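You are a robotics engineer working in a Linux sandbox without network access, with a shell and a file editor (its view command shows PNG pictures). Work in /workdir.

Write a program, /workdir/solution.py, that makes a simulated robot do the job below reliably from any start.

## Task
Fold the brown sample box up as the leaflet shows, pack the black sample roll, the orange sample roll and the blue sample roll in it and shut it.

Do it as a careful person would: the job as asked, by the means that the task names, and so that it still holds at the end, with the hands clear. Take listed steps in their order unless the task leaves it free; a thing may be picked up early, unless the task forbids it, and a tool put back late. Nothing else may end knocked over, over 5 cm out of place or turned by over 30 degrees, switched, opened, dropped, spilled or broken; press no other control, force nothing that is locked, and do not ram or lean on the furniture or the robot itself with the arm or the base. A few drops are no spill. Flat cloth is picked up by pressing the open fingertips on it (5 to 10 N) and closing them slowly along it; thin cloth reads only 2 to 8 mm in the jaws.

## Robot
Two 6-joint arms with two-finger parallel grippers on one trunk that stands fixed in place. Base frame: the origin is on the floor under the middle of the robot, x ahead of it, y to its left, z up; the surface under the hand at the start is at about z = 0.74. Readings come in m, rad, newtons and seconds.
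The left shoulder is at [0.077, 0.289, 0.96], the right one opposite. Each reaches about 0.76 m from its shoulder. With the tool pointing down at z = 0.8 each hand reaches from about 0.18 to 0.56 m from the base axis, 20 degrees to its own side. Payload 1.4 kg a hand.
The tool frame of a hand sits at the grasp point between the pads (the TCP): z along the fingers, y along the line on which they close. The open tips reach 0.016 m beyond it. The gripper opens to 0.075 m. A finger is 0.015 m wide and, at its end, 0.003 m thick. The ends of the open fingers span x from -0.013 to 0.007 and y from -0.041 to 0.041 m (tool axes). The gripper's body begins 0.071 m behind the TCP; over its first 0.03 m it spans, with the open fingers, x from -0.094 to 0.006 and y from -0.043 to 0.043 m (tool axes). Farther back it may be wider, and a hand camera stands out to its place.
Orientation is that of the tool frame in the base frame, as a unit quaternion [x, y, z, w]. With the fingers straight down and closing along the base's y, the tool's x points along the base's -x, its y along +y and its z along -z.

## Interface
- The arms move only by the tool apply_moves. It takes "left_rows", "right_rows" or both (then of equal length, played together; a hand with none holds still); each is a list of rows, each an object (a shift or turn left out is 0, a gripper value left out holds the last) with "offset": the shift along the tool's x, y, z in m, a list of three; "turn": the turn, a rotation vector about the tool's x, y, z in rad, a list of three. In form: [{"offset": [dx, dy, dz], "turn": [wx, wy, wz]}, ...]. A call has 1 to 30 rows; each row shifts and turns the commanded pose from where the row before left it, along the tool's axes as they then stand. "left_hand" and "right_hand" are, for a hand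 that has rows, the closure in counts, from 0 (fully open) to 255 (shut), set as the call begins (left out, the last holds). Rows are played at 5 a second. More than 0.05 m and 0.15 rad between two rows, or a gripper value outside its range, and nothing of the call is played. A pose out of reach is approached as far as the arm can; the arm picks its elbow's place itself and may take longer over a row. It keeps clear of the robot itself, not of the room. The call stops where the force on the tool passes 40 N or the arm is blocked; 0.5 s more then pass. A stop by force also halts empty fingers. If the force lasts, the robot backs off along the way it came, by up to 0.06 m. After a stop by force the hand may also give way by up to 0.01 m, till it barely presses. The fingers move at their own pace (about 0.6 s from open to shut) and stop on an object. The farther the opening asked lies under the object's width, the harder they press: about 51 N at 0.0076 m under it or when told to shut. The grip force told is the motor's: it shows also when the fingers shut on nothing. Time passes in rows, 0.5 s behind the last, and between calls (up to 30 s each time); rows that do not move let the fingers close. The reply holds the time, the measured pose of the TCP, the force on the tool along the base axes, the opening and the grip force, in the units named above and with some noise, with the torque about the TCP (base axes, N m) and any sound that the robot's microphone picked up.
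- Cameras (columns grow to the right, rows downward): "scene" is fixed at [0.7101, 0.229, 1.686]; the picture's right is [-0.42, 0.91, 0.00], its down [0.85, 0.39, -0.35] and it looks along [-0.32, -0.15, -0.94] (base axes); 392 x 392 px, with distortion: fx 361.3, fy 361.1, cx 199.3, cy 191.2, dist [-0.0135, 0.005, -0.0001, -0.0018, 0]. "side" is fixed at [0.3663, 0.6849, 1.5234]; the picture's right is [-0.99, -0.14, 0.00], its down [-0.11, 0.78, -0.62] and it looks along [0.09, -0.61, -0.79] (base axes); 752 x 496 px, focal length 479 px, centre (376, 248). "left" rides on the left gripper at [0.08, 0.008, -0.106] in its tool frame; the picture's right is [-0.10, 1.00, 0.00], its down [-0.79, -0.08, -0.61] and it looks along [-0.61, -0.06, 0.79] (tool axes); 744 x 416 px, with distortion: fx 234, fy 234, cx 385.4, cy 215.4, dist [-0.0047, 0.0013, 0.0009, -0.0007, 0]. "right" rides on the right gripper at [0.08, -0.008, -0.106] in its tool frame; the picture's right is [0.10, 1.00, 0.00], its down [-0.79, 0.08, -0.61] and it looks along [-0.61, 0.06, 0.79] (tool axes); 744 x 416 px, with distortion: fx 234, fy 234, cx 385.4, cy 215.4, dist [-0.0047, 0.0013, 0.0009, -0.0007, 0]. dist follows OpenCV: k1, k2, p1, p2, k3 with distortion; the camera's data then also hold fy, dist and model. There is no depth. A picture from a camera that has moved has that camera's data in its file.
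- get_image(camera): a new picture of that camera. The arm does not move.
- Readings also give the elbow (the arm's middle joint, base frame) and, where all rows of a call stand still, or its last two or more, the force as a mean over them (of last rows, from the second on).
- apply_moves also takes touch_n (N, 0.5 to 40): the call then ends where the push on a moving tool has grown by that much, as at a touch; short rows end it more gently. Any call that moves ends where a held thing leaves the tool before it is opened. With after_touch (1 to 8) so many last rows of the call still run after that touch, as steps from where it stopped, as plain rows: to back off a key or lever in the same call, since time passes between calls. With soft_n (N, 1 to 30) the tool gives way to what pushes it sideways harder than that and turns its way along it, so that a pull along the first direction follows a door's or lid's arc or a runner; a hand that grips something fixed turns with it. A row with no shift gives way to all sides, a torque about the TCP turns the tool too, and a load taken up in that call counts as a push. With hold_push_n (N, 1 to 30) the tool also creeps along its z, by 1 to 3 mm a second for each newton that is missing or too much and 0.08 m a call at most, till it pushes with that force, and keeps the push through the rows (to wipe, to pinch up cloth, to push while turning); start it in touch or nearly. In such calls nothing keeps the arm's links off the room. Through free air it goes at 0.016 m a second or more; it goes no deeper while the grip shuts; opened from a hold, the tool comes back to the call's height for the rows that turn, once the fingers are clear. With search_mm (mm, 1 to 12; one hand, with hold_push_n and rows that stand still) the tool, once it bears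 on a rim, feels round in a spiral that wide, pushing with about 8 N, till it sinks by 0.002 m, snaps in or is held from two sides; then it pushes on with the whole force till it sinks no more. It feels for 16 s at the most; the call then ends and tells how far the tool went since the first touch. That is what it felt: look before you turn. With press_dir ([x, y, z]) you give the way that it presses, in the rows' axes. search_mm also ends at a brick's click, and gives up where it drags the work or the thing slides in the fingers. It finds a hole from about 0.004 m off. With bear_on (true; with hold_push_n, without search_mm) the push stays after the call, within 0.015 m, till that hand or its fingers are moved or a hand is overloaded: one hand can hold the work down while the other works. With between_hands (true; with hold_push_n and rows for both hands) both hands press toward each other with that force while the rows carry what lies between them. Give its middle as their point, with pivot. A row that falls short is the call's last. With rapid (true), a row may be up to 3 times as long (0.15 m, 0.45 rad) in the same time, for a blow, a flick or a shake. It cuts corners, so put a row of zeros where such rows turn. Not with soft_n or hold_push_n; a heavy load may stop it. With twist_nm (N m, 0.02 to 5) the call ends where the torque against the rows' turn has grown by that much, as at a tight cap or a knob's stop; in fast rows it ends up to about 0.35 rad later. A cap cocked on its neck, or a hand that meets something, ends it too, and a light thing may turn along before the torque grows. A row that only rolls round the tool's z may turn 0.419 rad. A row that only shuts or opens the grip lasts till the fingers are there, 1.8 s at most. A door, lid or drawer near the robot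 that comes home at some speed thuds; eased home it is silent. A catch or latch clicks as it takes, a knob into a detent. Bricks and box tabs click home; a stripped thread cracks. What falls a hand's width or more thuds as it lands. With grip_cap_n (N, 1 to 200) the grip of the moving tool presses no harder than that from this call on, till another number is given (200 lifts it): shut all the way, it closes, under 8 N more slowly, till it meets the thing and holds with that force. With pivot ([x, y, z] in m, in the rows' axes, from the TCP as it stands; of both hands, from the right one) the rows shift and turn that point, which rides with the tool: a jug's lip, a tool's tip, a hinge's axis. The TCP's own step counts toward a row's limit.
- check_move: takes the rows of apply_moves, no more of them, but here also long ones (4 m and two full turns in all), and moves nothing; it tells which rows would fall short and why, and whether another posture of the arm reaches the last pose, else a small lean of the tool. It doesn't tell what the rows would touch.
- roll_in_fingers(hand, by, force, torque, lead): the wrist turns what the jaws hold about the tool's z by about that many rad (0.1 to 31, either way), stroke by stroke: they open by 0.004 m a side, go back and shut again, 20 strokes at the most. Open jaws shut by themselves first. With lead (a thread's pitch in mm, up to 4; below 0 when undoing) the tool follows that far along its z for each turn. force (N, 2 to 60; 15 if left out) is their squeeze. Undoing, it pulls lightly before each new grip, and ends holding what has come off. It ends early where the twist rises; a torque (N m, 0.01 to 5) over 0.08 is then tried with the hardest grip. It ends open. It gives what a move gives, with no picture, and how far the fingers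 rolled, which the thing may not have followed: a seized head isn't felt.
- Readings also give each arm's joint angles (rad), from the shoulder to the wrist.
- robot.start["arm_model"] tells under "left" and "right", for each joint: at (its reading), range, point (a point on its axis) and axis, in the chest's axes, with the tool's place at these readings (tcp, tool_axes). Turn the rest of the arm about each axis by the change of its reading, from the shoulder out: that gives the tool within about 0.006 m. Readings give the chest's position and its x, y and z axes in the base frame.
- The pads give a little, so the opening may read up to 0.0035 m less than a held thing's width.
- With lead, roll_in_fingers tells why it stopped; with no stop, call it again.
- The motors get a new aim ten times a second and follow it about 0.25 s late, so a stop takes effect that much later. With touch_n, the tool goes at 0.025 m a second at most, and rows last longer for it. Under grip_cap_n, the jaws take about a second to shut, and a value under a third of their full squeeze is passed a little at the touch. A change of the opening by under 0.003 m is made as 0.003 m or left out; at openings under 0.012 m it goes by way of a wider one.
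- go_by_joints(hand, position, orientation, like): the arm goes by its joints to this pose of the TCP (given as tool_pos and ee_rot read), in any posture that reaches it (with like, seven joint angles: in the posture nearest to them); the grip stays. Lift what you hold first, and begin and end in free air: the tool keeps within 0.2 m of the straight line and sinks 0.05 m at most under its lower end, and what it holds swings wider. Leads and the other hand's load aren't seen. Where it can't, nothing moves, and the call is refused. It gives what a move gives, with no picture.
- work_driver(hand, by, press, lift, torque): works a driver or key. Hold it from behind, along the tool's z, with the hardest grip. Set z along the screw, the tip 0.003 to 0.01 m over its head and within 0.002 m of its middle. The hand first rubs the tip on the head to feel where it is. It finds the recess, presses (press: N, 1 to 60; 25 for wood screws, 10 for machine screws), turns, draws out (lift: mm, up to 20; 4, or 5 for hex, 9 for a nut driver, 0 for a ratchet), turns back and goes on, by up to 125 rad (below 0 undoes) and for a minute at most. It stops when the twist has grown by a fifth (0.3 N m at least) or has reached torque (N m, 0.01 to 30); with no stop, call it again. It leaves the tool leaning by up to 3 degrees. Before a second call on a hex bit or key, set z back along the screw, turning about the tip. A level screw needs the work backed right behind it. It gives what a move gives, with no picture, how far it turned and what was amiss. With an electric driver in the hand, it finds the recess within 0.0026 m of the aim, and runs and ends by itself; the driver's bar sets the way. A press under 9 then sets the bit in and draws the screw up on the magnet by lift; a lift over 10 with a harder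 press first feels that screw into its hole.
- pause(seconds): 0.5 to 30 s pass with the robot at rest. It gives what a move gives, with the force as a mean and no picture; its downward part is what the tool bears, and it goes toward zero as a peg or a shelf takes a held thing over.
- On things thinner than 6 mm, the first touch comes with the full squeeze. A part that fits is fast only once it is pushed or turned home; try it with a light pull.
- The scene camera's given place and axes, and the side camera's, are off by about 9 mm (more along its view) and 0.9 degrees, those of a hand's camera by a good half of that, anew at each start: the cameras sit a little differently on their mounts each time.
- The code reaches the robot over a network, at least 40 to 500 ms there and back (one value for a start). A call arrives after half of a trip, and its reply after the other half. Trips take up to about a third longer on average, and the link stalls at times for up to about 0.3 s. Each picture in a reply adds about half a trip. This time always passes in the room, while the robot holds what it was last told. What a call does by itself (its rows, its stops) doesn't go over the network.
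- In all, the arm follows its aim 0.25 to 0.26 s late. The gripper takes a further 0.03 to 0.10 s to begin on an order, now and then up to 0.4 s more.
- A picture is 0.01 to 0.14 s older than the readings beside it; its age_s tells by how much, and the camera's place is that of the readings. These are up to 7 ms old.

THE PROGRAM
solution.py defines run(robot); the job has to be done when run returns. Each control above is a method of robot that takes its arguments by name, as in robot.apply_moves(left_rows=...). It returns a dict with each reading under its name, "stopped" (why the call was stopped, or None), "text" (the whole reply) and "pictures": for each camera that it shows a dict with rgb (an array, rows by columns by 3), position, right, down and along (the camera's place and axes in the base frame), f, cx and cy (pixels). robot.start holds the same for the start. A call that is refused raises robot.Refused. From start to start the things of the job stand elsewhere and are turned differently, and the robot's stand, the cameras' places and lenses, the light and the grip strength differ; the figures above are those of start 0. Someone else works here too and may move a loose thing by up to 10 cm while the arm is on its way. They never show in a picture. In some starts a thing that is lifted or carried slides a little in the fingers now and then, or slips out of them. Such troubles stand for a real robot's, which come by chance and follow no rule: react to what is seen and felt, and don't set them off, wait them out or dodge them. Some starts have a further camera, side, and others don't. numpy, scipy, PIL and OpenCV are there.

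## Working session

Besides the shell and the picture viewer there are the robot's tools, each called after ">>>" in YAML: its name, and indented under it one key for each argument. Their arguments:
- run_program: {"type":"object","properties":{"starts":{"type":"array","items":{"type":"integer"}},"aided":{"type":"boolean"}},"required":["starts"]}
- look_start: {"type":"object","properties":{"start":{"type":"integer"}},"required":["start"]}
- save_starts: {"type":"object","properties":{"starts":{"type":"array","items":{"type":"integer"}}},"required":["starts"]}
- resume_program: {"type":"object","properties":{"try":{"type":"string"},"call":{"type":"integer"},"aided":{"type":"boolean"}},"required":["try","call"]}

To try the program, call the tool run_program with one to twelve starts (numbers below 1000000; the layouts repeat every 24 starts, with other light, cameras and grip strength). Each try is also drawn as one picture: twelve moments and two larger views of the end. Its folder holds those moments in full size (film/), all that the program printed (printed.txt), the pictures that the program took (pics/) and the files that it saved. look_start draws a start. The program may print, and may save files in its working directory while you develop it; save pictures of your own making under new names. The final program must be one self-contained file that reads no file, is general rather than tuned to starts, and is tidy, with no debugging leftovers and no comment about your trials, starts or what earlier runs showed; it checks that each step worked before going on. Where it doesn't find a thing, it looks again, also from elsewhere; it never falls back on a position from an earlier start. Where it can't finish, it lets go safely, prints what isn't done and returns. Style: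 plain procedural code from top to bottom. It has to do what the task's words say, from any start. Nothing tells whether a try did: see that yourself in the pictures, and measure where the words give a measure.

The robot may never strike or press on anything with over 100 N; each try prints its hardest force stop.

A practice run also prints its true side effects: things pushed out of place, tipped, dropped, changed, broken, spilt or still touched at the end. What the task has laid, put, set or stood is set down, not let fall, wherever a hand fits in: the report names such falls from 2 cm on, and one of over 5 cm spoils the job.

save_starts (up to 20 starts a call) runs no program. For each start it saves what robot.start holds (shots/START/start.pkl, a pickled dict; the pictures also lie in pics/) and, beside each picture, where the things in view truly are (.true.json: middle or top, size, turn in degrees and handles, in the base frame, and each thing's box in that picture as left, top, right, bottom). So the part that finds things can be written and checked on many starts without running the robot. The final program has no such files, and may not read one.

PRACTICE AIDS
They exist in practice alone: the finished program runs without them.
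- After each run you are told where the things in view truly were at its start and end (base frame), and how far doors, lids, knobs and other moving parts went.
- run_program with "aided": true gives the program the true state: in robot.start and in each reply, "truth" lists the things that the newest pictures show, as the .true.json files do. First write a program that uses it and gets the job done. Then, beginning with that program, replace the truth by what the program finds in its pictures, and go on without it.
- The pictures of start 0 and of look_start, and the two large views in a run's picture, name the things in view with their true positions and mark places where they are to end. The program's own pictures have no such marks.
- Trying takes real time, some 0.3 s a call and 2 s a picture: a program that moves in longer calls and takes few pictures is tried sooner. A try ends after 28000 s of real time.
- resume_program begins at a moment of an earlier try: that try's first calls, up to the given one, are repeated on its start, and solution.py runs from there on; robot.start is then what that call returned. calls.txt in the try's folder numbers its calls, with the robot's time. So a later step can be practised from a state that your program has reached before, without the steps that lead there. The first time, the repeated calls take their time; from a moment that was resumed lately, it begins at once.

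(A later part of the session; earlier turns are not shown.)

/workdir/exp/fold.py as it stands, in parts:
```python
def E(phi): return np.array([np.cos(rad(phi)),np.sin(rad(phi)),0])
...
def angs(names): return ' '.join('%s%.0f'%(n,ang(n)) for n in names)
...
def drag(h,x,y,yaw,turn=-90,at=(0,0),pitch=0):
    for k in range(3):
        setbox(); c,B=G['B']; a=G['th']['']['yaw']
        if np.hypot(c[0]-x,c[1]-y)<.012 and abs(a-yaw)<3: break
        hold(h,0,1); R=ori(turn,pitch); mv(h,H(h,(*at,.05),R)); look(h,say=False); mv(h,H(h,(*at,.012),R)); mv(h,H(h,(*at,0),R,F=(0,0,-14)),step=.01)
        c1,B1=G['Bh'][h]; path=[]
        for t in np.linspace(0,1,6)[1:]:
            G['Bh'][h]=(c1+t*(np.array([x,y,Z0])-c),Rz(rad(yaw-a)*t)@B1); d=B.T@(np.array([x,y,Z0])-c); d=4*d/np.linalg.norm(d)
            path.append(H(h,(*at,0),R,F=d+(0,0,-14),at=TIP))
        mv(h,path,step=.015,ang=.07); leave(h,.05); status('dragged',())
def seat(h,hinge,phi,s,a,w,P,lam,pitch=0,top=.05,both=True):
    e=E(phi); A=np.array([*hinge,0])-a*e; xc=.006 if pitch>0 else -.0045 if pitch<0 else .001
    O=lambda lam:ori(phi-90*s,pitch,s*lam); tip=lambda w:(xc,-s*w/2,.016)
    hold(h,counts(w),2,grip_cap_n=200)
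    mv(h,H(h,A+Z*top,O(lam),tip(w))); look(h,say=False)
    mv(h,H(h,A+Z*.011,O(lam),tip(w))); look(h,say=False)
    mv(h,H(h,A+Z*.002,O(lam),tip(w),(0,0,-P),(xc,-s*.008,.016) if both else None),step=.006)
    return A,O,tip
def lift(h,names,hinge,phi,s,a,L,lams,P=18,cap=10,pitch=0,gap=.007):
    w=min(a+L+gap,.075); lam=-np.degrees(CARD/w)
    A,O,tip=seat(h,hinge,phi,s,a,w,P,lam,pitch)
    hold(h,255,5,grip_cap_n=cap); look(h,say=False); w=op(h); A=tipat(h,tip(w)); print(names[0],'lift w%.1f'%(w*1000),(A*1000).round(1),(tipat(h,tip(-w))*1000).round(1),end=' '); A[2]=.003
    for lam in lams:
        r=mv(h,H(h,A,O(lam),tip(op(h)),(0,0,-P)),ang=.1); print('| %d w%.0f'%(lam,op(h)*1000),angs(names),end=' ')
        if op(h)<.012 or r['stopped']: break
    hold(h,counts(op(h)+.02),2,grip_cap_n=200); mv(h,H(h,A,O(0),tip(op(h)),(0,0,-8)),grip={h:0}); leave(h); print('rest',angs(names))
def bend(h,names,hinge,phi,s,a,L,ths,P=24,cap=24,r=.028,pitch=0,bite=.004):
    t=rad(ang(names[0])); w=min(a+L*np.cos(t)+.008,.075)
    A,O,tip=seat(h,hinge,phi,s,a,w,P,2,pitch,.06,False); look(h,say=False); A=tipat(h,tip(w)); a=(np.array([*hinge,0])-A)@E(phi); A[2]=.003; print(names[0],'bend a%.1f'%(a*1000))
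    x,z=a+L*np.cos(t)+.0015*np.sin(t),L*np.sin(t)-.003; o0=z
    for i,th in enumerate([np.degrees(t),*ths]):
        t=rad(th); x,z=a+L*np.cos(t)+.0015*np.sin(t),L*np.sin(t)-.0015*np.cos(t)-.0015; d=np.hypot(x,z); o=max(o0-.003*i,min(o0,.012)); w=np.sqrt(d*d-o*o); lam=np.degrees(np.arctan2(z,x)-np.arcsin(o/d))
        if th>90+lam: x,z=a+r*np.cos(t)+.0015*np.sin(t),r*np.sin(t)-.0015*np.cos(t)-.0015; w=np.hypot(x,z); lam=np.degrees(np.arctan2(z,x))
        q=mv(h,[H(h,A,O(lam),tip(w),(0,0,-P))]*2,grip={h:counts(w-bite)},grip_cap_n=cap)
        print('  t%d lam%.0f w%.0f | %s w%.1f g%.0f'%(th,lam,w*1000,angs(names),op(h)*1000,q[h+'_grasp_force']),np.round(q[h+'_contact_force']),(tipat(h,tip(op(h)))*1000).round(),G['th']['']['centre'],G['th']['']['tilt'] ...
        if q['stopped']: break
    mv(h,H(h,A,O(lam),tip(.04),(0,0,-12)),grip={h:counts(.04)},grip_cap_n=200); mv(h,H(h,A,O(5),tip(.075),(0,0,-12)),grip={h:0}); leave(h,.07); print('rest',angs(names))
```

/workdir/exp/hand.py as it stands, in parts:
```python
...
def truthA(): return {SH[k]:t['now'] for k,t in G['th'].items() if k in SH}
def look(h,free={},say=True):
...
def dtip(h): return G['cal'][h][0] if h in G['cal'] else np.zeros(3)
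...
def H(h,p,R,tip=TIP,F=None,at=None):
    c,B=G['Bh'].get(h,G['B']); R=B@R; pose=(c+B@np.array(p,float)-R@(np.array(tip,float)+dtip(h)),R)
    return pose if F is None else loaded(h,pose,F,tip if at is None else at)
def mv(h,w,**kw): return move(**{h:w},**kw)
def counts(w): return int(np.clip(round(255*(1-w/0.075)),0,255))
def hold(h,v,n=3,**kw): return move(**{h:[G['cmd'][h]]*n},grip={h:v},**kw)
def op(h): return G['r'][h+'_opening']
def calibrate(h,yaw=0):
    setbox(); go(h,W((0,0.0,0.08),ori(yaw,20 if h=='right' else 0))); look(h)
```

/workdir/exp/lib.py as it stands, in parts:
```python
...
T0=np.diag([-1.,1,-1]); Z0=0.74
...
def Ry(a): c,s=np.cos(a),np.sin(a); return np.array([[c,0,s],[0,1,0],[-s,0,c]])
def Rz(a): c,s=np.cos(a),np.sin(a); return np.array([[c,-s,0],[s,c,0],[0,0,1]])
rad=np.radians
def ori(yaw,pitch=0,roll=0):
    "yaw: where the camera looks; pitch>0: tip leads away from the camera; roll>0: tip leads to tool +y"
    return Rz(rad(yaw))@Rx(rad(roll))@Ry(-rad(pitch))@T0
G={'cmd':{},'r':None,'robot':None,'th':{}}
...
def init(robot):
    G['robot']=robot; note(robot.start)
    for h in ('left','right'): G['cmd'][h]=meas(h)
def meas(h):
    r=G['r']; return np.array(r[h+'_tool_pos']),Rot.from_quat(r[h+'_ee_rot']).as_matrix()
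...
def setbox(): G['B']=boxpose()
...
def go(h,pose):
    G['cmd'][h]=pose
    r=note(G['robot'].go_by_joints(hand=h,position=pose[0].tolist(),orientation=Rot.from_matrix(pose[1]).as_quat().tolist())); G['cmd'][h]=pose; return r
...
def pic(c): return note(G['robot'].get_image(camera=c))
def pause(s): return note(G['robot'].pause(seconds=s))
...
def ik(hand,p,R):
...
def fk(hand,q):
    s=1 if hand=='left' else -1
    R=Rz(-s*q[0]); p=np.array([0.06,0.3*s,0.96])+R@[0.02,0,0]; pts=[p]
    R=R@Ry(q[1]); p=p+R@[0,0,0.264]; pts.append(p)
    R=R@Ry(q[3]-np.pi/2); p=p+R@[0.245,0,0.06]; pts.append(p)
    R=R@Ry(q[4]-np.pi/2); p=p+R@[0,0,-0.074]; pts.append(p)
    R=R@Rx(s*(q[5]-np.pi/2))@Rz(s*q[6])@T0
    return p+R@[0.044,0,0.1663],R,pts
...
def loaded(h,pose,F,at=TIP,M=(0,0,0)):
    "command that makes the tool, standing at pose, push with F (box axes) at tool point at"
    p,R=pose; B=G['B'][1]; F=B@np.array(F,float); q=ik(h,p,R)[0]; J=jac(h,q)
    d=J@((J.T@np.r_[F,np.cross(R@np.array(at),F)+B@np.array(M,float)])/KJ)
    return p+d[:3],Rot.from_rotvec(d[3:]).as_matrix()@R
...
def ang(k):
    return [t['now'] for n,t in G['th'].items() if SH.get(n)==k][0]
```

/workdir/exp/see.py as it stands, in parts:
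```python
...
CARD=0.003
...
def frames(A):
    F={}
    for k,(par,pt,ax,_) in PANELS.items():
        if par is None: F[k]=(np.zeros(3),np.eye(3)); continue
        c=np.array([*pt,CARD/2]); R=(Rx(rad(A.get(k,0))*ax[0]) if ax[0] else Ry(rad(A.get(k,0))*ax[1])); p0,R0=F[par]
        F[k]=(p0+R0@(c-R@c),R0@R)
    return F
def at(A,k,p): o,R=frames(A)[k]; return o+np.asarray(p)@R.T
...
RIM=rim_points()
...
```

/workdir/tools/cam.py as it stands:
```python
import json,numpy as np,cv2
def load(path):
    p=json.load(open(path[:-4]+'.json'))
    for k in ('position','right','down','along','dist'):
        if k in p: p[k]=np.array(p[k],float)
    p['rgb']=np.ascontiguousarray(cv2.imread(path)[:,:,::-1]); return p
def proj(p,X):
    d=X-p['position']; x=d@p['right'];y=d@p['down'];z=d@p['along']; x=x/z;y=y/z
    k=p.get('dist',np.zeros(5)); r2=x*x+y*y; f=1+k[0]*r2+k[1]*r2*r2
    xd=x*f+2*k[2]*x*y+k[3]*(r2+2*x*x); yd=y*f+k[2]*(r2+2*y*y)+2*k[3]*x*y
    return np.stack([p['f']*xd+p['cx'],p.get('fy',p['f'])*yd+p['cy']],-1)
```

View /workdir/runs/033_start16/film.png

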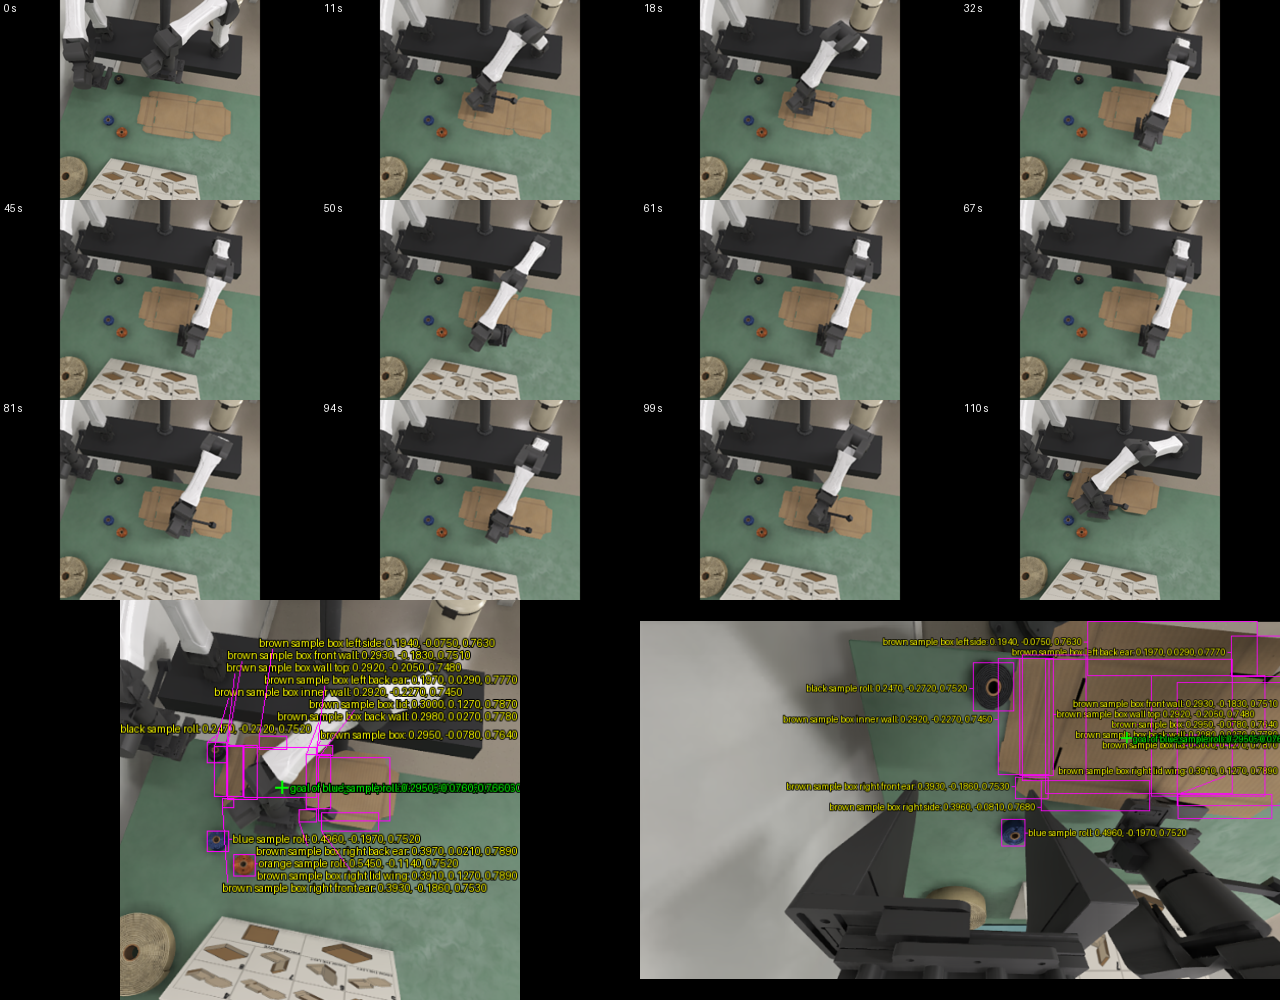

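```bash
cd /workdir
python - <<'E'
s=open('/workdir/exp/fold.py').read()
s=s.replace("""def lift(h,names,hinge,phi,s,a,L,lams,P=18,cap=10,pitch=0,gap=.007):""","""def lift(h,names,hinge,phi,s,a,L,lams,P=18,cap=10,pitch=0,gap=.007,bias=.3):""")
s=s.replace("""    for lam in lams:
        r=mv(h,H(h,A,O(lam),tip(op(h)),(0,0,-P)),ang=.1);""","""    for i,lam in enumerate(lams):
        r=mv(h,H(h,A-E(phi)*.002*i,O(lam),tip(op(h)),-P*(Z+bias*E(phi))),ang=.1);""")
s=s.replace("q=mv(h,[H(h,A,O(lam),tip(w),(0,0,-P))]*2","q=mv(h,[H(h,A-E(phi)*.001*i,O(lam),tip(w),-P*(Z+.3*E(phi)))]*2")
s=s.replace("setbox(); c,B=G['B']; a=G['th']['']['yaw']\n","setbox(); c,B=G['B']; a=G['th']['']['yaw']; print('box',c,a)\n")
open('/workdir/exp/fold.py','w').write(s)
E
cat > exp/e4.py <<'E'
def run(robot):
    init(robot); setbox(); h='left'
    go('right',(np.array([0.3,-0.3,0.95]),T0)); calibrate(h,-90); drag(h,.36,.12,0)
    mv(h,H(h,(.09,.09,.07),ori(0)))
    for k in range(3):
        lift(h,['RBE'],(.097,.0832),90,1,.015,.0453,[8,18,28,36])
        if ang('RBE')>20: break
    mv(h,H(h,(.09,.09,.07),ori(-90)))
    for k in range(2):
        lift(h,['RS','RBE'],(.0815,.080),20,1,.02,.0403,[5,10,15,20,25,30],P=22,cap=18)
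        if ang('RS')>14: break
    bend(h,['RS','RBE'],(.0815,.0),0,1,.030,.0383,range(30,101,10))
    bend(h,['RS','RBE'],(.0815,.0),0,1,.044,.0383,range(70,161,10))
E
./mk e4
```

```text
(no output)
```

>>> run_program:
  starts: [16]
  aided: true

```text
start 16: the program crashed; ended at 96 s after 70 calls; force stops 0; side effects: sample box right side is still touched; sample box right back ear is still touched; picture: runs/034_start16/film.png
truly, at the start (base frame, m): brown sample box middle [0.401, 0.112, 0.741], turned 2.0 degrees; black sample roll middle [0.259, -0.205, 0.752], turned -180.0 degrees; brown sample box inside top [0.401, 0.114, 0.743], turned 2.0 degrees; orange sample roll middle [0.545, -0.114, 0.752], turned 149.0 degrees; blue sample roll middle [0.496, -0.197, 0.752], turned -14.0 degrees; brown sample box left side middle [0.301, 0.109, 0.741], turned to 0.0 degrees (shut 90.0, open 0.0); brown sample box left front ear middle [0.305, 0.003, 0.741], turned to 0.0 degrees (shut 90.0, open 0.0); brown sample box left back ear middle [0.298, 0.214, 0.741], turned to 0.0 degrees (shut 90.0, open 0.0); brown sample box front wall middle [0.405, 0.007, 0.741], turned to -0.0 degrees (shut 90.0, open 0.0); brown sample box inner wall middle [0.406, -0.038, 0.741], turned to 0.0 degrees (shut 90.0, open 0.0); brown sample box wall top middle [0.406, -0.016, 0.741], turned to 0.0 degrees (shut 90.0, open 0.0); brown sample box back wall middle [0.398, 0.218, 0.741], turned to -0.0 degrees (shut 90.0, open 0.0); brown sample box right side middle [0.502, 0.116, 0.741], turned to 0.0 degrees (shut 90.0, open 0.0); brown sample box right front ear middle [0.505, 0.009, 0.741], turned to 0.0 degrees (shut 90.0, open 0.0); brown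 sample box left lid wing middle [0.303, 0.318, 0.741], turned to 0.0 degrees (shut 90.0, open 0.0); brown sample box right back ear middle [0.498, 0.221, 0.741], turned to 0.0 degrees (shut 90.0, open 0.0)
truly, at the end (base frame, m): brown sample box middle [0.405, 0.082, 0.742], turned -4.0 degrees; black sample roll middle [0.259, -0.205, 0.752], turned -180.0 degrees; brown sample box inside top [0.406, 0.084, 0.743], turned -4.0 degrees; orange sample roll middle [0.545, -0.114, 0.752], turned 149.0 degrees; blue sample roll middle [0.496, -0.197, 0.752], turned -14.0 degrees; brown sample box right back ear middle [0.512, 0.174, 0.757], turned to 45.2 degrees (shut 90.0, open 0.0); brown sample box right side middle [0.506, 0.076, 0.741], turned to -0.1 degrees (shut 90.0, open 0.0); brown sample box back wall middle [0.412, 0.188, 0.742], turned to 0.0 degrees (shut 90.0, open 0.0); brown sample box right lid wing middle [0.51, 0.285, 0.742], turned to -0.0 degrees (shut 90.0, open 0.0); brown sample box lid middle [0.418, 0.288, 0.742], turned to -0.0 degrees (shut 90.0, open 0.0); brown sample box left back ear middle [0.312, 0.193, 0.742], turned to 0.1 degrees (shut 90.0, open 0.0); brown sample box right front ear middle [0.499, -0.031, 0.742], turned to 0.0 degrees (shut 90.0, open 0.0); brown sample box left side middle [0.305, 0.089, 0.742], turned to 0.0 degrees (shut 90.0, open 0.0); brown sample box left lid wing middle [0.327, 0.296, 0.742], turned to 0.0 degrees (shut 90.0, open 0.0); brown sample box front wall middle [0.399, -0.023, 0.742], turned to -0.0 degrees (shut 90.0, open 0.0); brown sample box lid flap middle [0.425, 0.384, 0.742], turned to 0.0 degrees (shut 90.0, open 0.0)
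truly, parts that move: brown sample box left side turns from 90 (shut) to 0 (open) degrees: 0 at the start, 0 to 0 on the way, 0 at the end; brown sample box left front ear turns from 90 (shut) to 0 (open) degrees: 0 at the start, 0 to 0 on the way, 0 at the end; brown sample box left back ear turns from 90 (shut) to 0 (open) degrees: 0 at the start, 0 to 0.1 on the way, 0.1 at the end; brown sample box front wall turns from 90 (shut) to 0 (open) degrees: -0 at the start, -0 to -0 on the way, -0 at the end; brown sample box inner wall turns from 90 (shut) to 0 (open) degrees: 0 at the start, 0 to 0 on the way, -0 at the end; brown sample box wall top turns from 90 (shut) to 0 (open) degrees: 0 at the start, 0 to 0 on the way, -0 at the end; brown sample box back wall turns from 90 (shut) to 0 (open) degrees: -0 at the start, -0 to 0.1 on the way, 0 at the end; brown sample box right side turns from 90 (shut) to 0 (open) degrees: 0 at the start, -0.1 to 0 on the way, -0.1 at the end
tips left [-0.0969 -2.0908 10.3721] 0.15069801327477486
   see l w75.1 [-33.7   7.8  84.5] [41.3  6.1 83.1] [-91.1  -2.2  -0.9] 105 114 {}
box [0.401 0.112 0.74 ] 2.0
dragged    t11  box[0,0,2],0,0
box [0.38  0.113 0.74 ] 0.0
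dragged    t20  box[0,0,2],0,0
box [0.379 0.113 0.74 ] 0.0
dragged    t29  box[0,0,2],0,0
RBE lift w54.8 [95.  72.8  3.2] [ 95.  127.5   0.8] | 8 w54 RBE12 | 18 w51 RBE25 | 28 w42 RBE33 | 36 w42 RBE41 rest RBE12
RBE lift w54.8 [94.6 72.3  3.3] [ 94.7 127.1   1.3] | 8 w51 RBE25 | 18 w45 RBE37 | 28 w42 RBE48 | 36 w40 RBE52 rest RBE18
RBE lift w55.7 [95.2 69.8  3.5] [ 95.7 125.5   1.2] | 8 w52 RBE32 | 18 w46 RBE45 Traceback (most recent call last):
  File "<frozen runpy>", line 203, in _run_module_as_main
  File "<frozen runpy>", line 88, in _run_code
  File "solution.py", line 348, in run
    lift(h,['RBE'],(.097,.0832),90,1,.015,.0453,[8,18,28,36])
    ~~~~^^^^^^^^^^^^^^^^^^^^^^^^^^^^^^^^^^^^^^^^^^^^^^^^^^^^^
  File "solution.py", line 329, in lift
    r=mv(h,H(h,A-E(phi)*.002*i,O(lam),tip(op(h)),-P*(Z+bias*E(phi))),ang=.1); print('| %d w%.0f'%(lam,op(h)*1000),angs(names),end=' ')
  File "solution.py", line 294, in mv
    def mv(h,w,**kw): return move(**{h:w},**kw)
                             ~~~~^^^^^^^^^^^^^^
  File "solution.py", line 65, in move
    if mg<0.02 or rc<0.002: raise RuntimeError(f'{h} limit {q.round(2)} {mg:.2f} {rc:.3f}')
                            ^^^^^^^^^^^^^^^^^^^^^^^^^^^^^^^^^^^^^^^^^^^^^^^^^^^^^^^^^^^^^^^
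RuntimeError: left limit [0.47 1.63 0.   0.24 1.38 1.84 0.5 ] 0.15 -0.015
```

```bash
cd /workdir
cat > tools/reachC.py <<'E'
exec(open('/workdir/tools/L.py').read())
PTS=np.array([(x,y,z) for x in (-.094,.006) for y in (-.043,.043) for z in (-.071,-.101)]+[(.095,y,-.106) for y in (-.02,.02)]+[(-.052,y,-.032) for y in (-.013,.013)]+[(-.0045,0,.016),(.006,0,.016)])
def wallpose(box,s,th,vg,pit,cam,r=.02):
    d=np.array([s*np.cos(rad(th)),0,np.sin(rad(th))]); x=np.array([0,cam,0.]); z=-d; R=np.array([x,np.cross(z,x),z]).T@Ry(rad(pit))
    p=np.array([s*.0815,vg,.0015])+d*r-R@[0,0,.016]
    return box[0]+box[1]@p,box[1]@R
def ok(h,p,R):
    q,m,rc=ik(h,p,R); P=p+PTS@R.T; Wr=fk(h,q)[2]
    chest=min(np.linalg.norm(np.maximum(np.abs(w-[.06,0,.9])-[.11,.45,.02],0)) for w in [*Wr[2:],p+R@[-.044,0,-.11]])
    return m>.08 and rc>.01 and P[:,2].min()>Z0+.004 and chest>.07
for h in ('left','right'):
  for x,y in ((.38,.15),(.45,.15),(.38,.05),(.45,.05)):
    out=[]
    for yaw in (-30,-15,0,15,30,45):
        box=(np.array([x,y,Z0]),Rz(rad(yaw))); t=[]
        for s in (-1,1):
            best=(0,0,0,0,0)
            for vg in (-.05,0,.05):
              for cam in (1,-1):
                for pit in (0,15,-15,30,-30,45,-45):
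                    if not ok(h,*wallpose(box,s,90,vg,pit,cam)): continue
                    hi=90
                    while hi<150 and ok(h,*wallpose(box,s,hi+5,vg,pit,cam)): hi+=5
                    lo=90
                    while lo>50 and ok(h,*wallpose(box,s,lo-5,vg,pit,cam)): lo-=5
                    if hi-lo>best[0]-best[1]: best=(hi,lo,pit,cam,vg)
            t.append('%d-%d p%d c%d'%(best[1],best[0],best[2],best[3]))
        out.append('%d: '%yaw+' / '.join(t))
    print(h,x,y,' | '.join(out))
E
python tools/reachC.py
```

```text
left 0.38 0.15 -30: 50-130 p30 c-1 / 75-150 p-30 c1 | -15: 60-135 p30 c-1 / 70-150 p15 c-1 | 0: 75-145 p-45 c1 / 60-145 p-45 c1 | 15: 75-150 p-30 c1 / 50-140 p-45 c1 | 30: 50-135 p0 c1 / 50-150 p-30 c1 | 45: 50-150 p-15 c1 / 50-150 p-15 c1
left 0.45 0.15 -30: 50-120 p15 c-1 / 85-150 p0 c1 | -15: 50-125 p30 c-1 / 85-150 p-30 c1 | 0: 60-135 p30 c-1 / 80-150 p15 c-1 | 15: 65-145 p-45 c1 / 70-150 p-30 c1 | 30: 50-150 p-30 c1 / 50-145 p-45 c1 | 45: 50-150 p-30 c1 / 50-150 p-30 c1
left 0.38 0.05 -30: 50-125 p30 c-1 / 85-150 p-30 c1 | -15: 60-135 p30 c-1 / 75-150 p15 c-1 | 0: 75-145 p-45 c1 / 60-145 p-45 c1 | 15: 75-150 p-30 c1 / 50-145 p-45 c1 | 30: 60-150 p-15 c1 / 50-150 p-30 c1 | 45: 50-150 p-15 c1 / 50-150 p-30 c1
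left 0.45 0.05 -30: 50-115 p-45 c1 / 0-0 p0 c0 | -15: 50-125 p30 c-1 / 90-150 p-30 c1 | 0: 60-140 p-45 c1 / 80-150 p15 c-1 | 15: 55-135 p-30 c1 / 65-145 p-45 c1 | 30: 50-150 p-30 c1 / 50-145 p-45 c1 | 45: 50-150 p-30 c1 / 50-150 p-30 c1
right 0.38 0.15 -30: 70-145 p-30 c-1 / 50-145 p-45 c-1 | -15: 80-150 p-30 c-1 / 50-145 p-45 c-1 | 0: 75-145 p-45 c-1 / 75-145 p-45 c-1 | 15: 65-130 p-45 c-1 / 90-145 p-45 c-1 | 30: 50-115 p30 c1 / 0-0 p0 c0 | 45: 50-105 p30 c1 / 0-0 p0 c0
right 0.45 0.15 -30: 60-150 p-30 c-1 / 50-145 p-45 c-1 | -15: 65-145 p-45 c-1 / 75-145 p-45 c-1 | 0: 60-130 p-45 c-1 / 90-145 p-45 c-1 | 15: 50-115 p-45 c-1 / 0-0 p0 c0 | 30: 50-100 p30 c1 / 0-0 p0 c0 | 45: 50-90 p0 c1 / 0-0 p0 c0
right 0.38 0.05 -30: 70-150 p-15 c-1 / 50-150 p-30 c-1 | -15: 80-150 p-30 c-1 / 50-145 p-45 c-1 | 0: 75-145 p-45 c-1 / 65-145 p-45 c-1 | 15: 65-135 p-45 c-1 / 85-150 p15 c1 | 30: 50-120 p30 c1 / 0-0 p0 c0 | 45: 50-115 p30 c1 / 0-0 p0 c0
right 0.45 0.05 -30: 55-150 p-30 c-1 / 50-145 p-45 c-1 | -15: 60-145 p-30 c-1 / 65-145 p-45 c-1 | 0: 60-140 p-45 c-1 / 90-150 p-30 c-1 | 15: 50-120 p30 c1 / 0-0 p0 c0 | 30: 50-110 p30 c1 / 0-0 p0 c0 | 45: 50-105 p-15 c1 / 0-0 p0 c0
```

```bash
cd /workdir
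cat > exp/turn.py <<'E'

HULL=np.array([(x,y,z) for x in (-.094,.006) for y in (-.043,.043) for z in (-.071,-.101)]+[(.095,y,-.106) for y in (-.02,.02)]+[(-.052,y,-.032) for y in (-.013,.013)])
def slack(h,pose):
    "how well the arm can stand at this pose; below 0 it cannot"
    p,R=pose; q,m,rc=ik(h,p,R); pts=fk(h,q)[2]
    chest=min(np.linalg.norm(np.maximum(np.abs(w-[.06,0,.9])-[.11,.45,.02],0)) for w in [*pts[2:],p+R@[-.044,0,-.11]])
    return min((m-.05)/.3,(rc-.004)/.04,((p+HULL@R.T)[:,2].min()-Z0-.003)/.02,(chest-.065)/.04,1)
def grip_pose(h,box,A,k,spot,heading,flip,lift=0,back=0,side=0):
    o,Rk=frames(A)[k]; z=E(heading); y=flip*Z; R=box[1]@Rk@np.array([np.cross(y,z),y,z]).T
    return box[0]+box[1]@(o+Rk@[*spot,CARD/2+side]+Z*lift)-R@(np.array([0,0,.016+back])+dtip(h)),R
def between(As,step=8):
    out=[As[0]]
    for b in As[1:]:
        a=out[-1]; b={**a,**b}; n=int(np.ceil(max(abs(b[k]-a.get(k,0)) for k in b)/step))
        out+=[{k:a.get(k,0)+(b[k]-a.get(k,0))*(i+1)/n for k in b} for i in range(n)]
    return out
def choose(h,box,As,k,spot,headings,flips=(1,-1)):
    path=between(As,15); opts=[(min(slack(h,grip_pose(h,box,A,k,spot,hd,f,.004)) for A in path)-.02*i,hd,f) for i,hd in enumerate(headings) for f in flips]
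    return max(opts)
def settle(h,pose,n=2,tol=.0012):
    for i in range(n):
        p,R=meas(h); d=pose[0]-p; dR=pose[1]@R.T
        if np.linalg.norm(d)<tol and Rot.from_matrix(dR).magnitude()<.015: break
        c=G['cmd'][h]; mv(h,(c[0]+d,dR@c[1]))
def keep(h,pose):
    "pose, with the offset that the arm now has from its command"
    p,R=meas(h); c=G['cmd'][h]; return pose[0]+c[0]-p,c[1]@R.T@pose[1]
def travel(h,pose,up=.86):
    "through free air, turning by joints"
    p,R=G['cmd'][h]; q0=ik(h,p,R)[0]; z=max(up,p[2]); a=(np.r_[p[:2],z],R); b=(np.r_[pose[0][:2],max(up,pose[0][2])],pose[1])
    a=a if ik(h,*a)[1]>.03 and ik(h,*a)[2]>.003 else (p,R); b=b if ik(h,*b)[1]>.03 and ik(h,*b)[2]>.003 else pose
    qa,qb=ik(h,*a)[0],ik(h,*b)[0]; n=int(np.abs(qb-qa).max()/.12)+1
    mv(h,[a]+[fk(h,qa+(qb-qa)*t)[:2] for t in np.linspace(0,1,n+1)[1:-1]]+[b,pose],step=.045)
def turn(h,k,spot,As,headings,out=None,flips=(1,-1),w=.024,home=None,names=(),lift=.005,wait=0,back=None):
    setbox(); A0=truthA(); As=[{**A0,**As[0]},*As[1:]]; home=home or G['B']
    sc,hd,f=choose(h,home,As,k,spot,headings,flips); print(k,'heading',hd,f,'slack %.2f'%sc)
    shift=np.zeros(3)
    if out is not None:
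        o,Rk=frames(As[0])[k]; rim=at(A0,k,RIM[k][0]); n=Rk[:,2]; shift=E(out)*max(0,(-((rim-o)@n).min()+CARD/2+.004-w/2)/-(E(out)@n))
    B=lambda:(G['Bh'][h][0]+G['Bh'][h][1]@shift,G['Bh'][h][1])
    hold(h,counts(w),1,grip_cap_n=200)
    travel(h,grip_pose(h,B(),As[0],k,spot,hd,f,back=.05)); look(h,say=False)
    pre=grip_pose(h,B(),As[0],k,spot,hd,f,back=.03); mv(h,pre); settle(h,pre); ff=look(h,say=False)
    mv(h,keep(h,grip_pose(h,B(),As[0],k,spot,hd,f))); pic(h)
    hold(h,255,4,grip_cap_n=45); print('  shift',(shift*1000).round(),'fit',ff and (ff['found'],ff['tried']),'w%.1f'%(op(h)*1000),angs([k,*names]))
    c0,B0=B(); dc=home[0]-G['B'][0]-G['B'][1]@shift; dyaw=Rot.from_matrix(home[1]@G['B'][1].T).as_rotvec()
    path=between(As); n=len(path)-1
    box=lambda t:(c0+dc*t,Rot.from_rotvec(dyaw*t).as_matrix()@B0)
    for i in range(1,n+1,3):
        r=mv(h,[grip_pose(h,box(min(1,2*j/n)),path[j],k,spot,hd,f,lift) for j in range(i,min(i+3,n+1))]); print('  ->%.0f'%path[min(i+2,n)][names[0] if names else k],angs([k,*names]),'w%.1f'%(op(h)*1000),np.round(r[h+'_contact_force']),np.round(r[h+'_moment'],2),G['th']['']['tilt'])
    pic(h)
    if wait: pause(wait)
    path=between([path[-1],back]); mv(h,[grip_pose(h,box(1),A,k,spot,hd,f,.002) for A in path[1:]])
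    hold(h,counts(w),2,grip_cap_n=200); mv(h,grip_pose(h,box(1),path[-1],k,spot,hd,f,.002,.06)); look(h,say=False); setbox(); print('  rest',angs([k,*names]),G['th']['']['centre'],G['th']['']['yaw'])
E
python - <<'E'
s=open('/workdir/exp/fold.py').read()
s=s.replace("    mv(h,H(h,A+Z*top,O(lam),tip(w))); look(h,say=False)\n    mv(h,H(h,A+Z*.011","    travel(h,H(h,A+Z*top,O(lam),tip(w)),.80); look(h,say=False)\n    mv(h,H(h,A+Z*.011")
s=s.replace("        r=mv(h,H(h,A-E(phi)*.002*i,O(lam),tip(op(h)),-P*(Z+bias*E(phi))),ang=.1);","        pose=H(h,A-E(phi)*.002*i,O(lam),tip(op(h)),-P*(Z+bias*E(phi)))\n        if slack(h,(pose[0]+0,pose[1]))<-99 or ik(h,*pose)[1]<.06 or ik(h,*pose)[2]<.003: break\n        r=mv(h,pose,ang=.1);")
s=s.replace("for k in range(3):\n        setbox(); c,B","for k in range(2):\n        setbox(); c,B").replace("<.012 and abs(a-yaw)<3","<.025 and abs(a-yaw)<5")
open('/workdir/exp/fold.py','w').write(s)
E
cat > mk <<'E'
#!/bin/sh
cat exp/lib.py exp/see.py exp/hand.py exp/fold.py exp/turn.py exp/$1.py > solution.py; python -m py_compile solution.py
E
cat > exp/e4.py <<'E'
def run(robot):
    init(robot); setbox(); h='left'; home=(np.array([.39,.2,Z0]),Rz(rad(45)))
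    go('right',(np.array([0.3,-0.3,0.95]),T0)); calibrate(h,-90); drag(h,.38,.2,45)
    for side,ear,su,sv in (('RS','RBE',1,1),('LS','LFE',-1,-1)):
        for k in range(4):
            lift(h,[ear],(.097*su,.0832*sv),90*sv,sv,.015,.0453 if sv>0 else .0493,[8,18,28,36,44,52],P=16,cap=8)
            if ang(ear)>19: break
        turn(h,ear,(.101*su,.096*sv),[{ear:65},{side:62}],[-90*sv-su*sv*d for d in (25,15,35,5)],90*sv,home=home,names=[side],back={side:30,ear:45})
        turn(h,side,(.098*su,.078*sv),[{side:68},{side:150}],[90+90*su+su*d for d in (30,20,40,10,0)],90-90*su,home=home,names=[side,ear],back={side:84},w=.03)
E
./mk e4
cat > /tmp/t.py <<'E'
exec(open('/workdir/solution.py').read())
for x,y,yaw in ((.39,.2,45),(.39,.25,45),(.46,.2,45),(.46,.25,45),(.39,.2,35),(.39,.2,55)):
    home=(np.array([x,y,Z0]),Rz(rad(yaw))); o=[]
    for side,ear,su,sv in (('RS','RBE',1,1),('LS','LFE',-1,-1)):
        o.append(choose('left',home,[{ear:65},{side:62}],ear,(.101*su,.096*sv),[-90*sv-su*sv*d for d in (25,15,35,5)]))
        o.append(choose('left',home,[{side:68},{side:150}],side,(.098*su,.078*sv),[90+90*su+su*d for d in (30,20,40,10,0)]))
    print(x,y,yaw,[(round(float(a),2),b,c) for a,b,c in o])
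E
python /tmp/t.py
```

```text
0.39 0.2 45 [(0.99, -115, -1), (0.77, 180, -1), (-0.79, 55, -1), (0.65, -20, 1)]
0.39 0.25 45 [(1.0, -115, -1), (0.58, 180, -1), (-0.52, 55, 1), (0.65, -20, 1)]
0.46 0.2 45 [(0.98, -105, -1), (0.73, 190, -1), (-1.45, 55, -1), (0.48, -30, 1)]
0.46 0.25 45 [(0.98, -105, -1), (0.68, 190, -1), (-1.5, 55, 1), (0.48, -30, 1)]
0.39 0.2 35 [(1.0, -115, -1), (0.43, 180, -1), (-0.89, 55, 1), (0.48, -30, 1)]
0.39 0.2 55 [(0.71, -115, -1), (0.77, 180, -1), (-0.72, 55, -1), (0.73, -10, 1)]
```

```bash
cd /workdir; cat > /tmp/t.py <<'E'
exec(open('/workdir/solution.py').read())
for x,y,yaw in ((.39,.2,45),(.39,.25,45),(.46,.2,45),(.46,.25,45),(.39,.2,35),(.39,.2,25)):
    home=(np.array([x,y,Z0]),Rz(rad(yaw))); o=[]
    for g in (75,82,90): o.append(choose('left',home,[{'LFE':g},{'LS':62}],'LFE',(-.101,-.096),[90-d for d in (25,35,45,15)]))
    o.append(choose('left',home,[{'LBE':65},{'LS':62}],'LBE',(-.101,.096),[-90+d for d in (25,35,45,15)]))
    print(x,y,yaw,[(round(float(a),2),b,c) for a,b,c in o])
E
python /tmp/t.py
```

```text
0.39 0.2 45 [(0.77, 45, 1), (0.96, 45, 1), (0.99, 65, 1), (-1.0, -75, -1)]
0.39 0.25 45 [(0.94, 45, 1), (0.96, 45, 1), (0.98, 55, 1), (-1.0, -75, -1)]
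0.46 0.2 45 [(-0.36, 45, -1), (-0.06, 45, -1), (0.64, 45, 1), (0.25, -65, -1)]
0.46 0.25 45 [(-0.67, 45, -1), (0.28, 45, 1), (0.91, 45, 1), (0.2, -65, -1)]
0.39 0.2 35 [(0.8, 45, 1), (0.96, 45, 1), (0.98, 55, 1), (-0.74, -75, -1)]
0.39 0.2 25 [(0.68, 45, 1), (0.61, 55, 1), (0.91, 55, 1), (-0.34, -75, -1)]
```

```bash
cd /workdir; cat > exp/e4.py <<'E'
def run(robot):
    init(robot); setbox(); h='left'; home=(np.array([.39,.22,Z0]),Rz(rad(45)))
    go('right',(np.array([0.3,-0.3,0.95]),T0)); calibrate(h,-90); drag(h,.38,.22,45)
    for side,ear,su,sv,g in (('RS','RBE',1,1,65),('LS','LFE',-1,-1,78)):
        for k in range(4):
            lift(h,[ear],(.097*su,.0832*sv),90*sv,sv,.015,.0453 if sv>0 else .0493,[8,18,28,36,44,52],P=16,cap=8)
            if ang(ear)>g-47: break
        turn(h,ear,(.099*su,.096*sv),[{ear:g},{side:62}],[-90*sv-su*sv*d for d in (25,35,45,15)],90*sv,home=home,names=[side],back={side:30,ear:g-15})
        turn(h,side,(.098*su,.078*sv),[{side:68},{side:150}],[90+90*su+su*d for d in (30,20,40,10,0)],90-90*su,home=home,names=[side,ear],back={side:84},w=.03)
E
./mk e4
```

```text
(no output)
```

>>> run_program:
  starts: [16]
  aided: true

```text
start 16: the program crashed; ended at 51 s after 37 calls; force stops 0; side effects: none; picture: runs/035_start16/film.png
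truly, at the start (base frame, m): brown sample box middle [0.401, 0.112, 0.741], turned 2.0 degrees; black sample roll middle [0.259, -0.205, 0.752], turned -180.0 degrees; brown sample box inside top [0.401, 0.114, 0.743], turned 2.0 degrees; orange sample roll middle [0.545, -0.114, 0.752], turned 149.0 degrees; blue sample roll middle [0.496, -0.197, 0.752], turned -14.0 degrees; brown sample box left side middle [0.301, 0.109, 0.741], turned to 0.0 degrees (shut 90.0, open 0.0); brown sample box left front ear middle [0.305, 0.003, 0.741], turned to 0.0 degrees (shut 90.0, open 0.0); brown sample box left back ear middle [0.298, 0.214, 0.741], turned to 0.0 degrees (shut 90.0, open 0.0); brown sample box front wall middle [0.405, 0.007, 0.741], turned to -0.0 degrees (shut 90.0, open 0.0); brown sample box inner wall middle [0.406, -0.038, 0.741], turned to 0.0 degrees (shut 90.0, open 0.0); brown sample box wall top middle [0.406, -0.016, 0.741], turned to 0.0 degrees (shut 90.0, open 0.0); brown sample box back wall middle [0.398, 0.218, 0.741], turned to -0.0 degrees (shut 90.0, open 0.0); brown sample box right side middle [0.502, 0.116, 0.741], turned to 0.0 degrees (shut 90.0, open 0.0); brown sample box right front ear middle [0.505, 0.009, 0.741], turned to 0.0 degrees (shut 90.0, open 0.0); brown sample box left lid wing middle [0.303, 0.318, 0.741], turned to 0.0 degrees (shut 90.0, open 0.0); brown sample box right back ear middle [0.498, 0.221, 0.741], turned to 0.0 degrees (shut 90.0, open 0.0)
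truly, at the end (base frame, m): brown sample box middle [0.396, 0.189, 0.742], turned 9.0 degrees; black sample roll middle [0.259, -0.205, 0.752], turned -180.0 degrees; brown sample box inside top [0.396, 0.191, 0.743], turned 9.0 degrees; orange sample roll middle [0.545, -0.114, 0.752], turned 149.0 degrees; blue sample roll middle [0.496, -0.197, 0.752], turned -14.0 degrees; brown sample box right back ear middle [0.478, 0.308, 0.749], turned to 19.9 degrees (shut 90.0, open 0.0); brown sample box right lid wing middle [0.452, 0.41, 0.742], turned to -0.0 degrees (shut 90.0, open 0.0); brown sample box back wall middle [0.379, 0.294, 0.742], turned to 0.0 degrees (shut 90.0, open 0.0); brown sample box right side middle [0.496, 0.206, 0.742], turned to -0.0 degrees (shut 90.0, open 0.0); brown sample box lid middle [0.362, 0.393, 0.742], turned to -0.0 degrees (shut 90.0, open 0.0); brown sample box left back ear middle [0.28, 0.276, 0.742], turned to 0.0 degrees (shut 90.0, open 0.0); brown sample box lid flap middle [0.347, 0.488, 0.742], turned to 0.0 degrees (shut 90.0, open 0.0); brown sample box left lid wing middle [0.272, 0.38, 0.742], turned to 0.0 degrees (shut 90.0, open 0.0); brown sample box right front ear middle [0.513, 0.101, 0.742], turned to 0.0 degrees (shut 90.0, open 0.0); brown sample box left side middle [0.297, 0.173, 0.742], turned to 0.1 degrees (shut 90.0, open 0.0); brown sample box front wall middle [0.414, 0.085, 0.742], turned to 0.0 degrees (shut 90.0, open 0.0)
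truly, parts that move: brown sample box left side turns from 90 (shut) to 0 (open) degrees: 0 at the start, 0 to 0.1 on the way, 0.1 at the end; brown sample box left front ear turns from 90 (shut) to 0 (open) degrees: 0 at the start, 0 to 0 on the way, 0 at the end; brown sample box left back ear turns from 90 (shut) to 0 (open) degrees: 0 at the start, 0 to 0 on the way, 0 at the end; brown sample box front wall turns from 90 (shut) to 0 (open) degrees: -0 at the start, -0 to -0 on the way, 0 at the end; brown sample box inner wall turns from 90 (shut) to 0 (open) degrees: 0 at the start, 0 to 0 on the way, -0 at the end; brown sample box wall top turns from 90 (shut) to 0 (open) degrees: 0 at the start, 0 to 0 on the way, -0 at the end; brown sample box back wall turns from 90 (shut) to 0 (open) degrees: -0 at the start, -0 to 0.1 on the way, 0 at the end; brown sample box right side turns from 90 (shut) to 0 (open) degrees: 0 at the start, -0.1 to 0 on the way, -0 at the end
tips left [-0.0844 -2.1019 10.3569] 0.13148513214960417
   see l w75.1 [-35.    5.8  82.5] [40.1  4.2 81.3] [-91.1  -2.4  -0.9] 104 114 {}
box [0.401 0.112 0.74 ] 2.0
dragged    t13  box[0,0,1],10,0
box [0.395 0.185 0.74 ] 10.0
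dragged    t23  box[0,0,1],12,0
RBE lift w51.3 [93.  76.6  3.1] [ 93.2 127.8   1. ] | 8 w48 RBE12 | 18 w45 RBE22 | 28 w42 RBE33 | 36 w42 RBE41 | 44 w42 RBE48 rest RBE20
RBE heading -115 -1 slack 0.93
Traceback (most recent call last):
  File "solution.py", line 406, in run
    turn(h,ear,(.099*su,.096*sv),[{ear:g},{side:62}],[-90*sv-su*sv*d for d in (25,35,45,15)],90*sv,home=home,names=[side],back={side:30,ear:g-15})
    ~~~~^^^^^^^^^^^^^^^^^^^^^^^^^^^^^^^^^^^^^^^^^^^^^^^^^^^^^^^^^^^^^^^^^^^^^^^^^^^^^^^^^^^^^^^^^^^^^^^^^^^^^^^^^^^^^^^^^^^^^^^^^^^^^^^^^^^^^^^^^^
  File "solution.py", line 386, in turn
    travel(h,grip_pose(h,B(),As[0],k,spot,hd,f,back=.05)); look(h,say=False)
    ~~~~~~^^^^^^^^^^^^^^^^^^^^^^^^^^^^^^^^^^^^^^^^^^^^^^^
  File "solution.py", line 377, in travel
    mv(h,[a]+[fk(h,qa+(qb-qa)*t)[:2] for t in np.linspace(0,1,n+1)[1:-1]]+[b,pose],step=.045)
    ~~^^^^^^^^^^^^^^^^^^^^^^^^^^^^^^^^^^^^^^^^^^^^^^^^^^^^^^^^^^^^^^^^^^^^^^^^^^^^^^^^^^^^^^^
  File "solution.py", line 294, in mv
    def mv(h,w,**kw): return move(**{h:w},**kw)
                             ~~~~^^^^^^^^^^^^^^
  File "solution.py", line 65, in move
    if mg<0.02 or rc<0.002: raise RuntimeError(f'{h} limit {q.round(2)} {mg:.2f} {rc:.3f}')
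                            ^^^^^^^^^^^^^^^^^^^^^^^^^^^^^^^^^^^^^^^^^^^^^^^^^^^^^^^^^^^^^^^
RuntimeError: left limit [-0.19  1.26  0.    0.58  1.6   1.31 -0.12] -0.06 0.008
```

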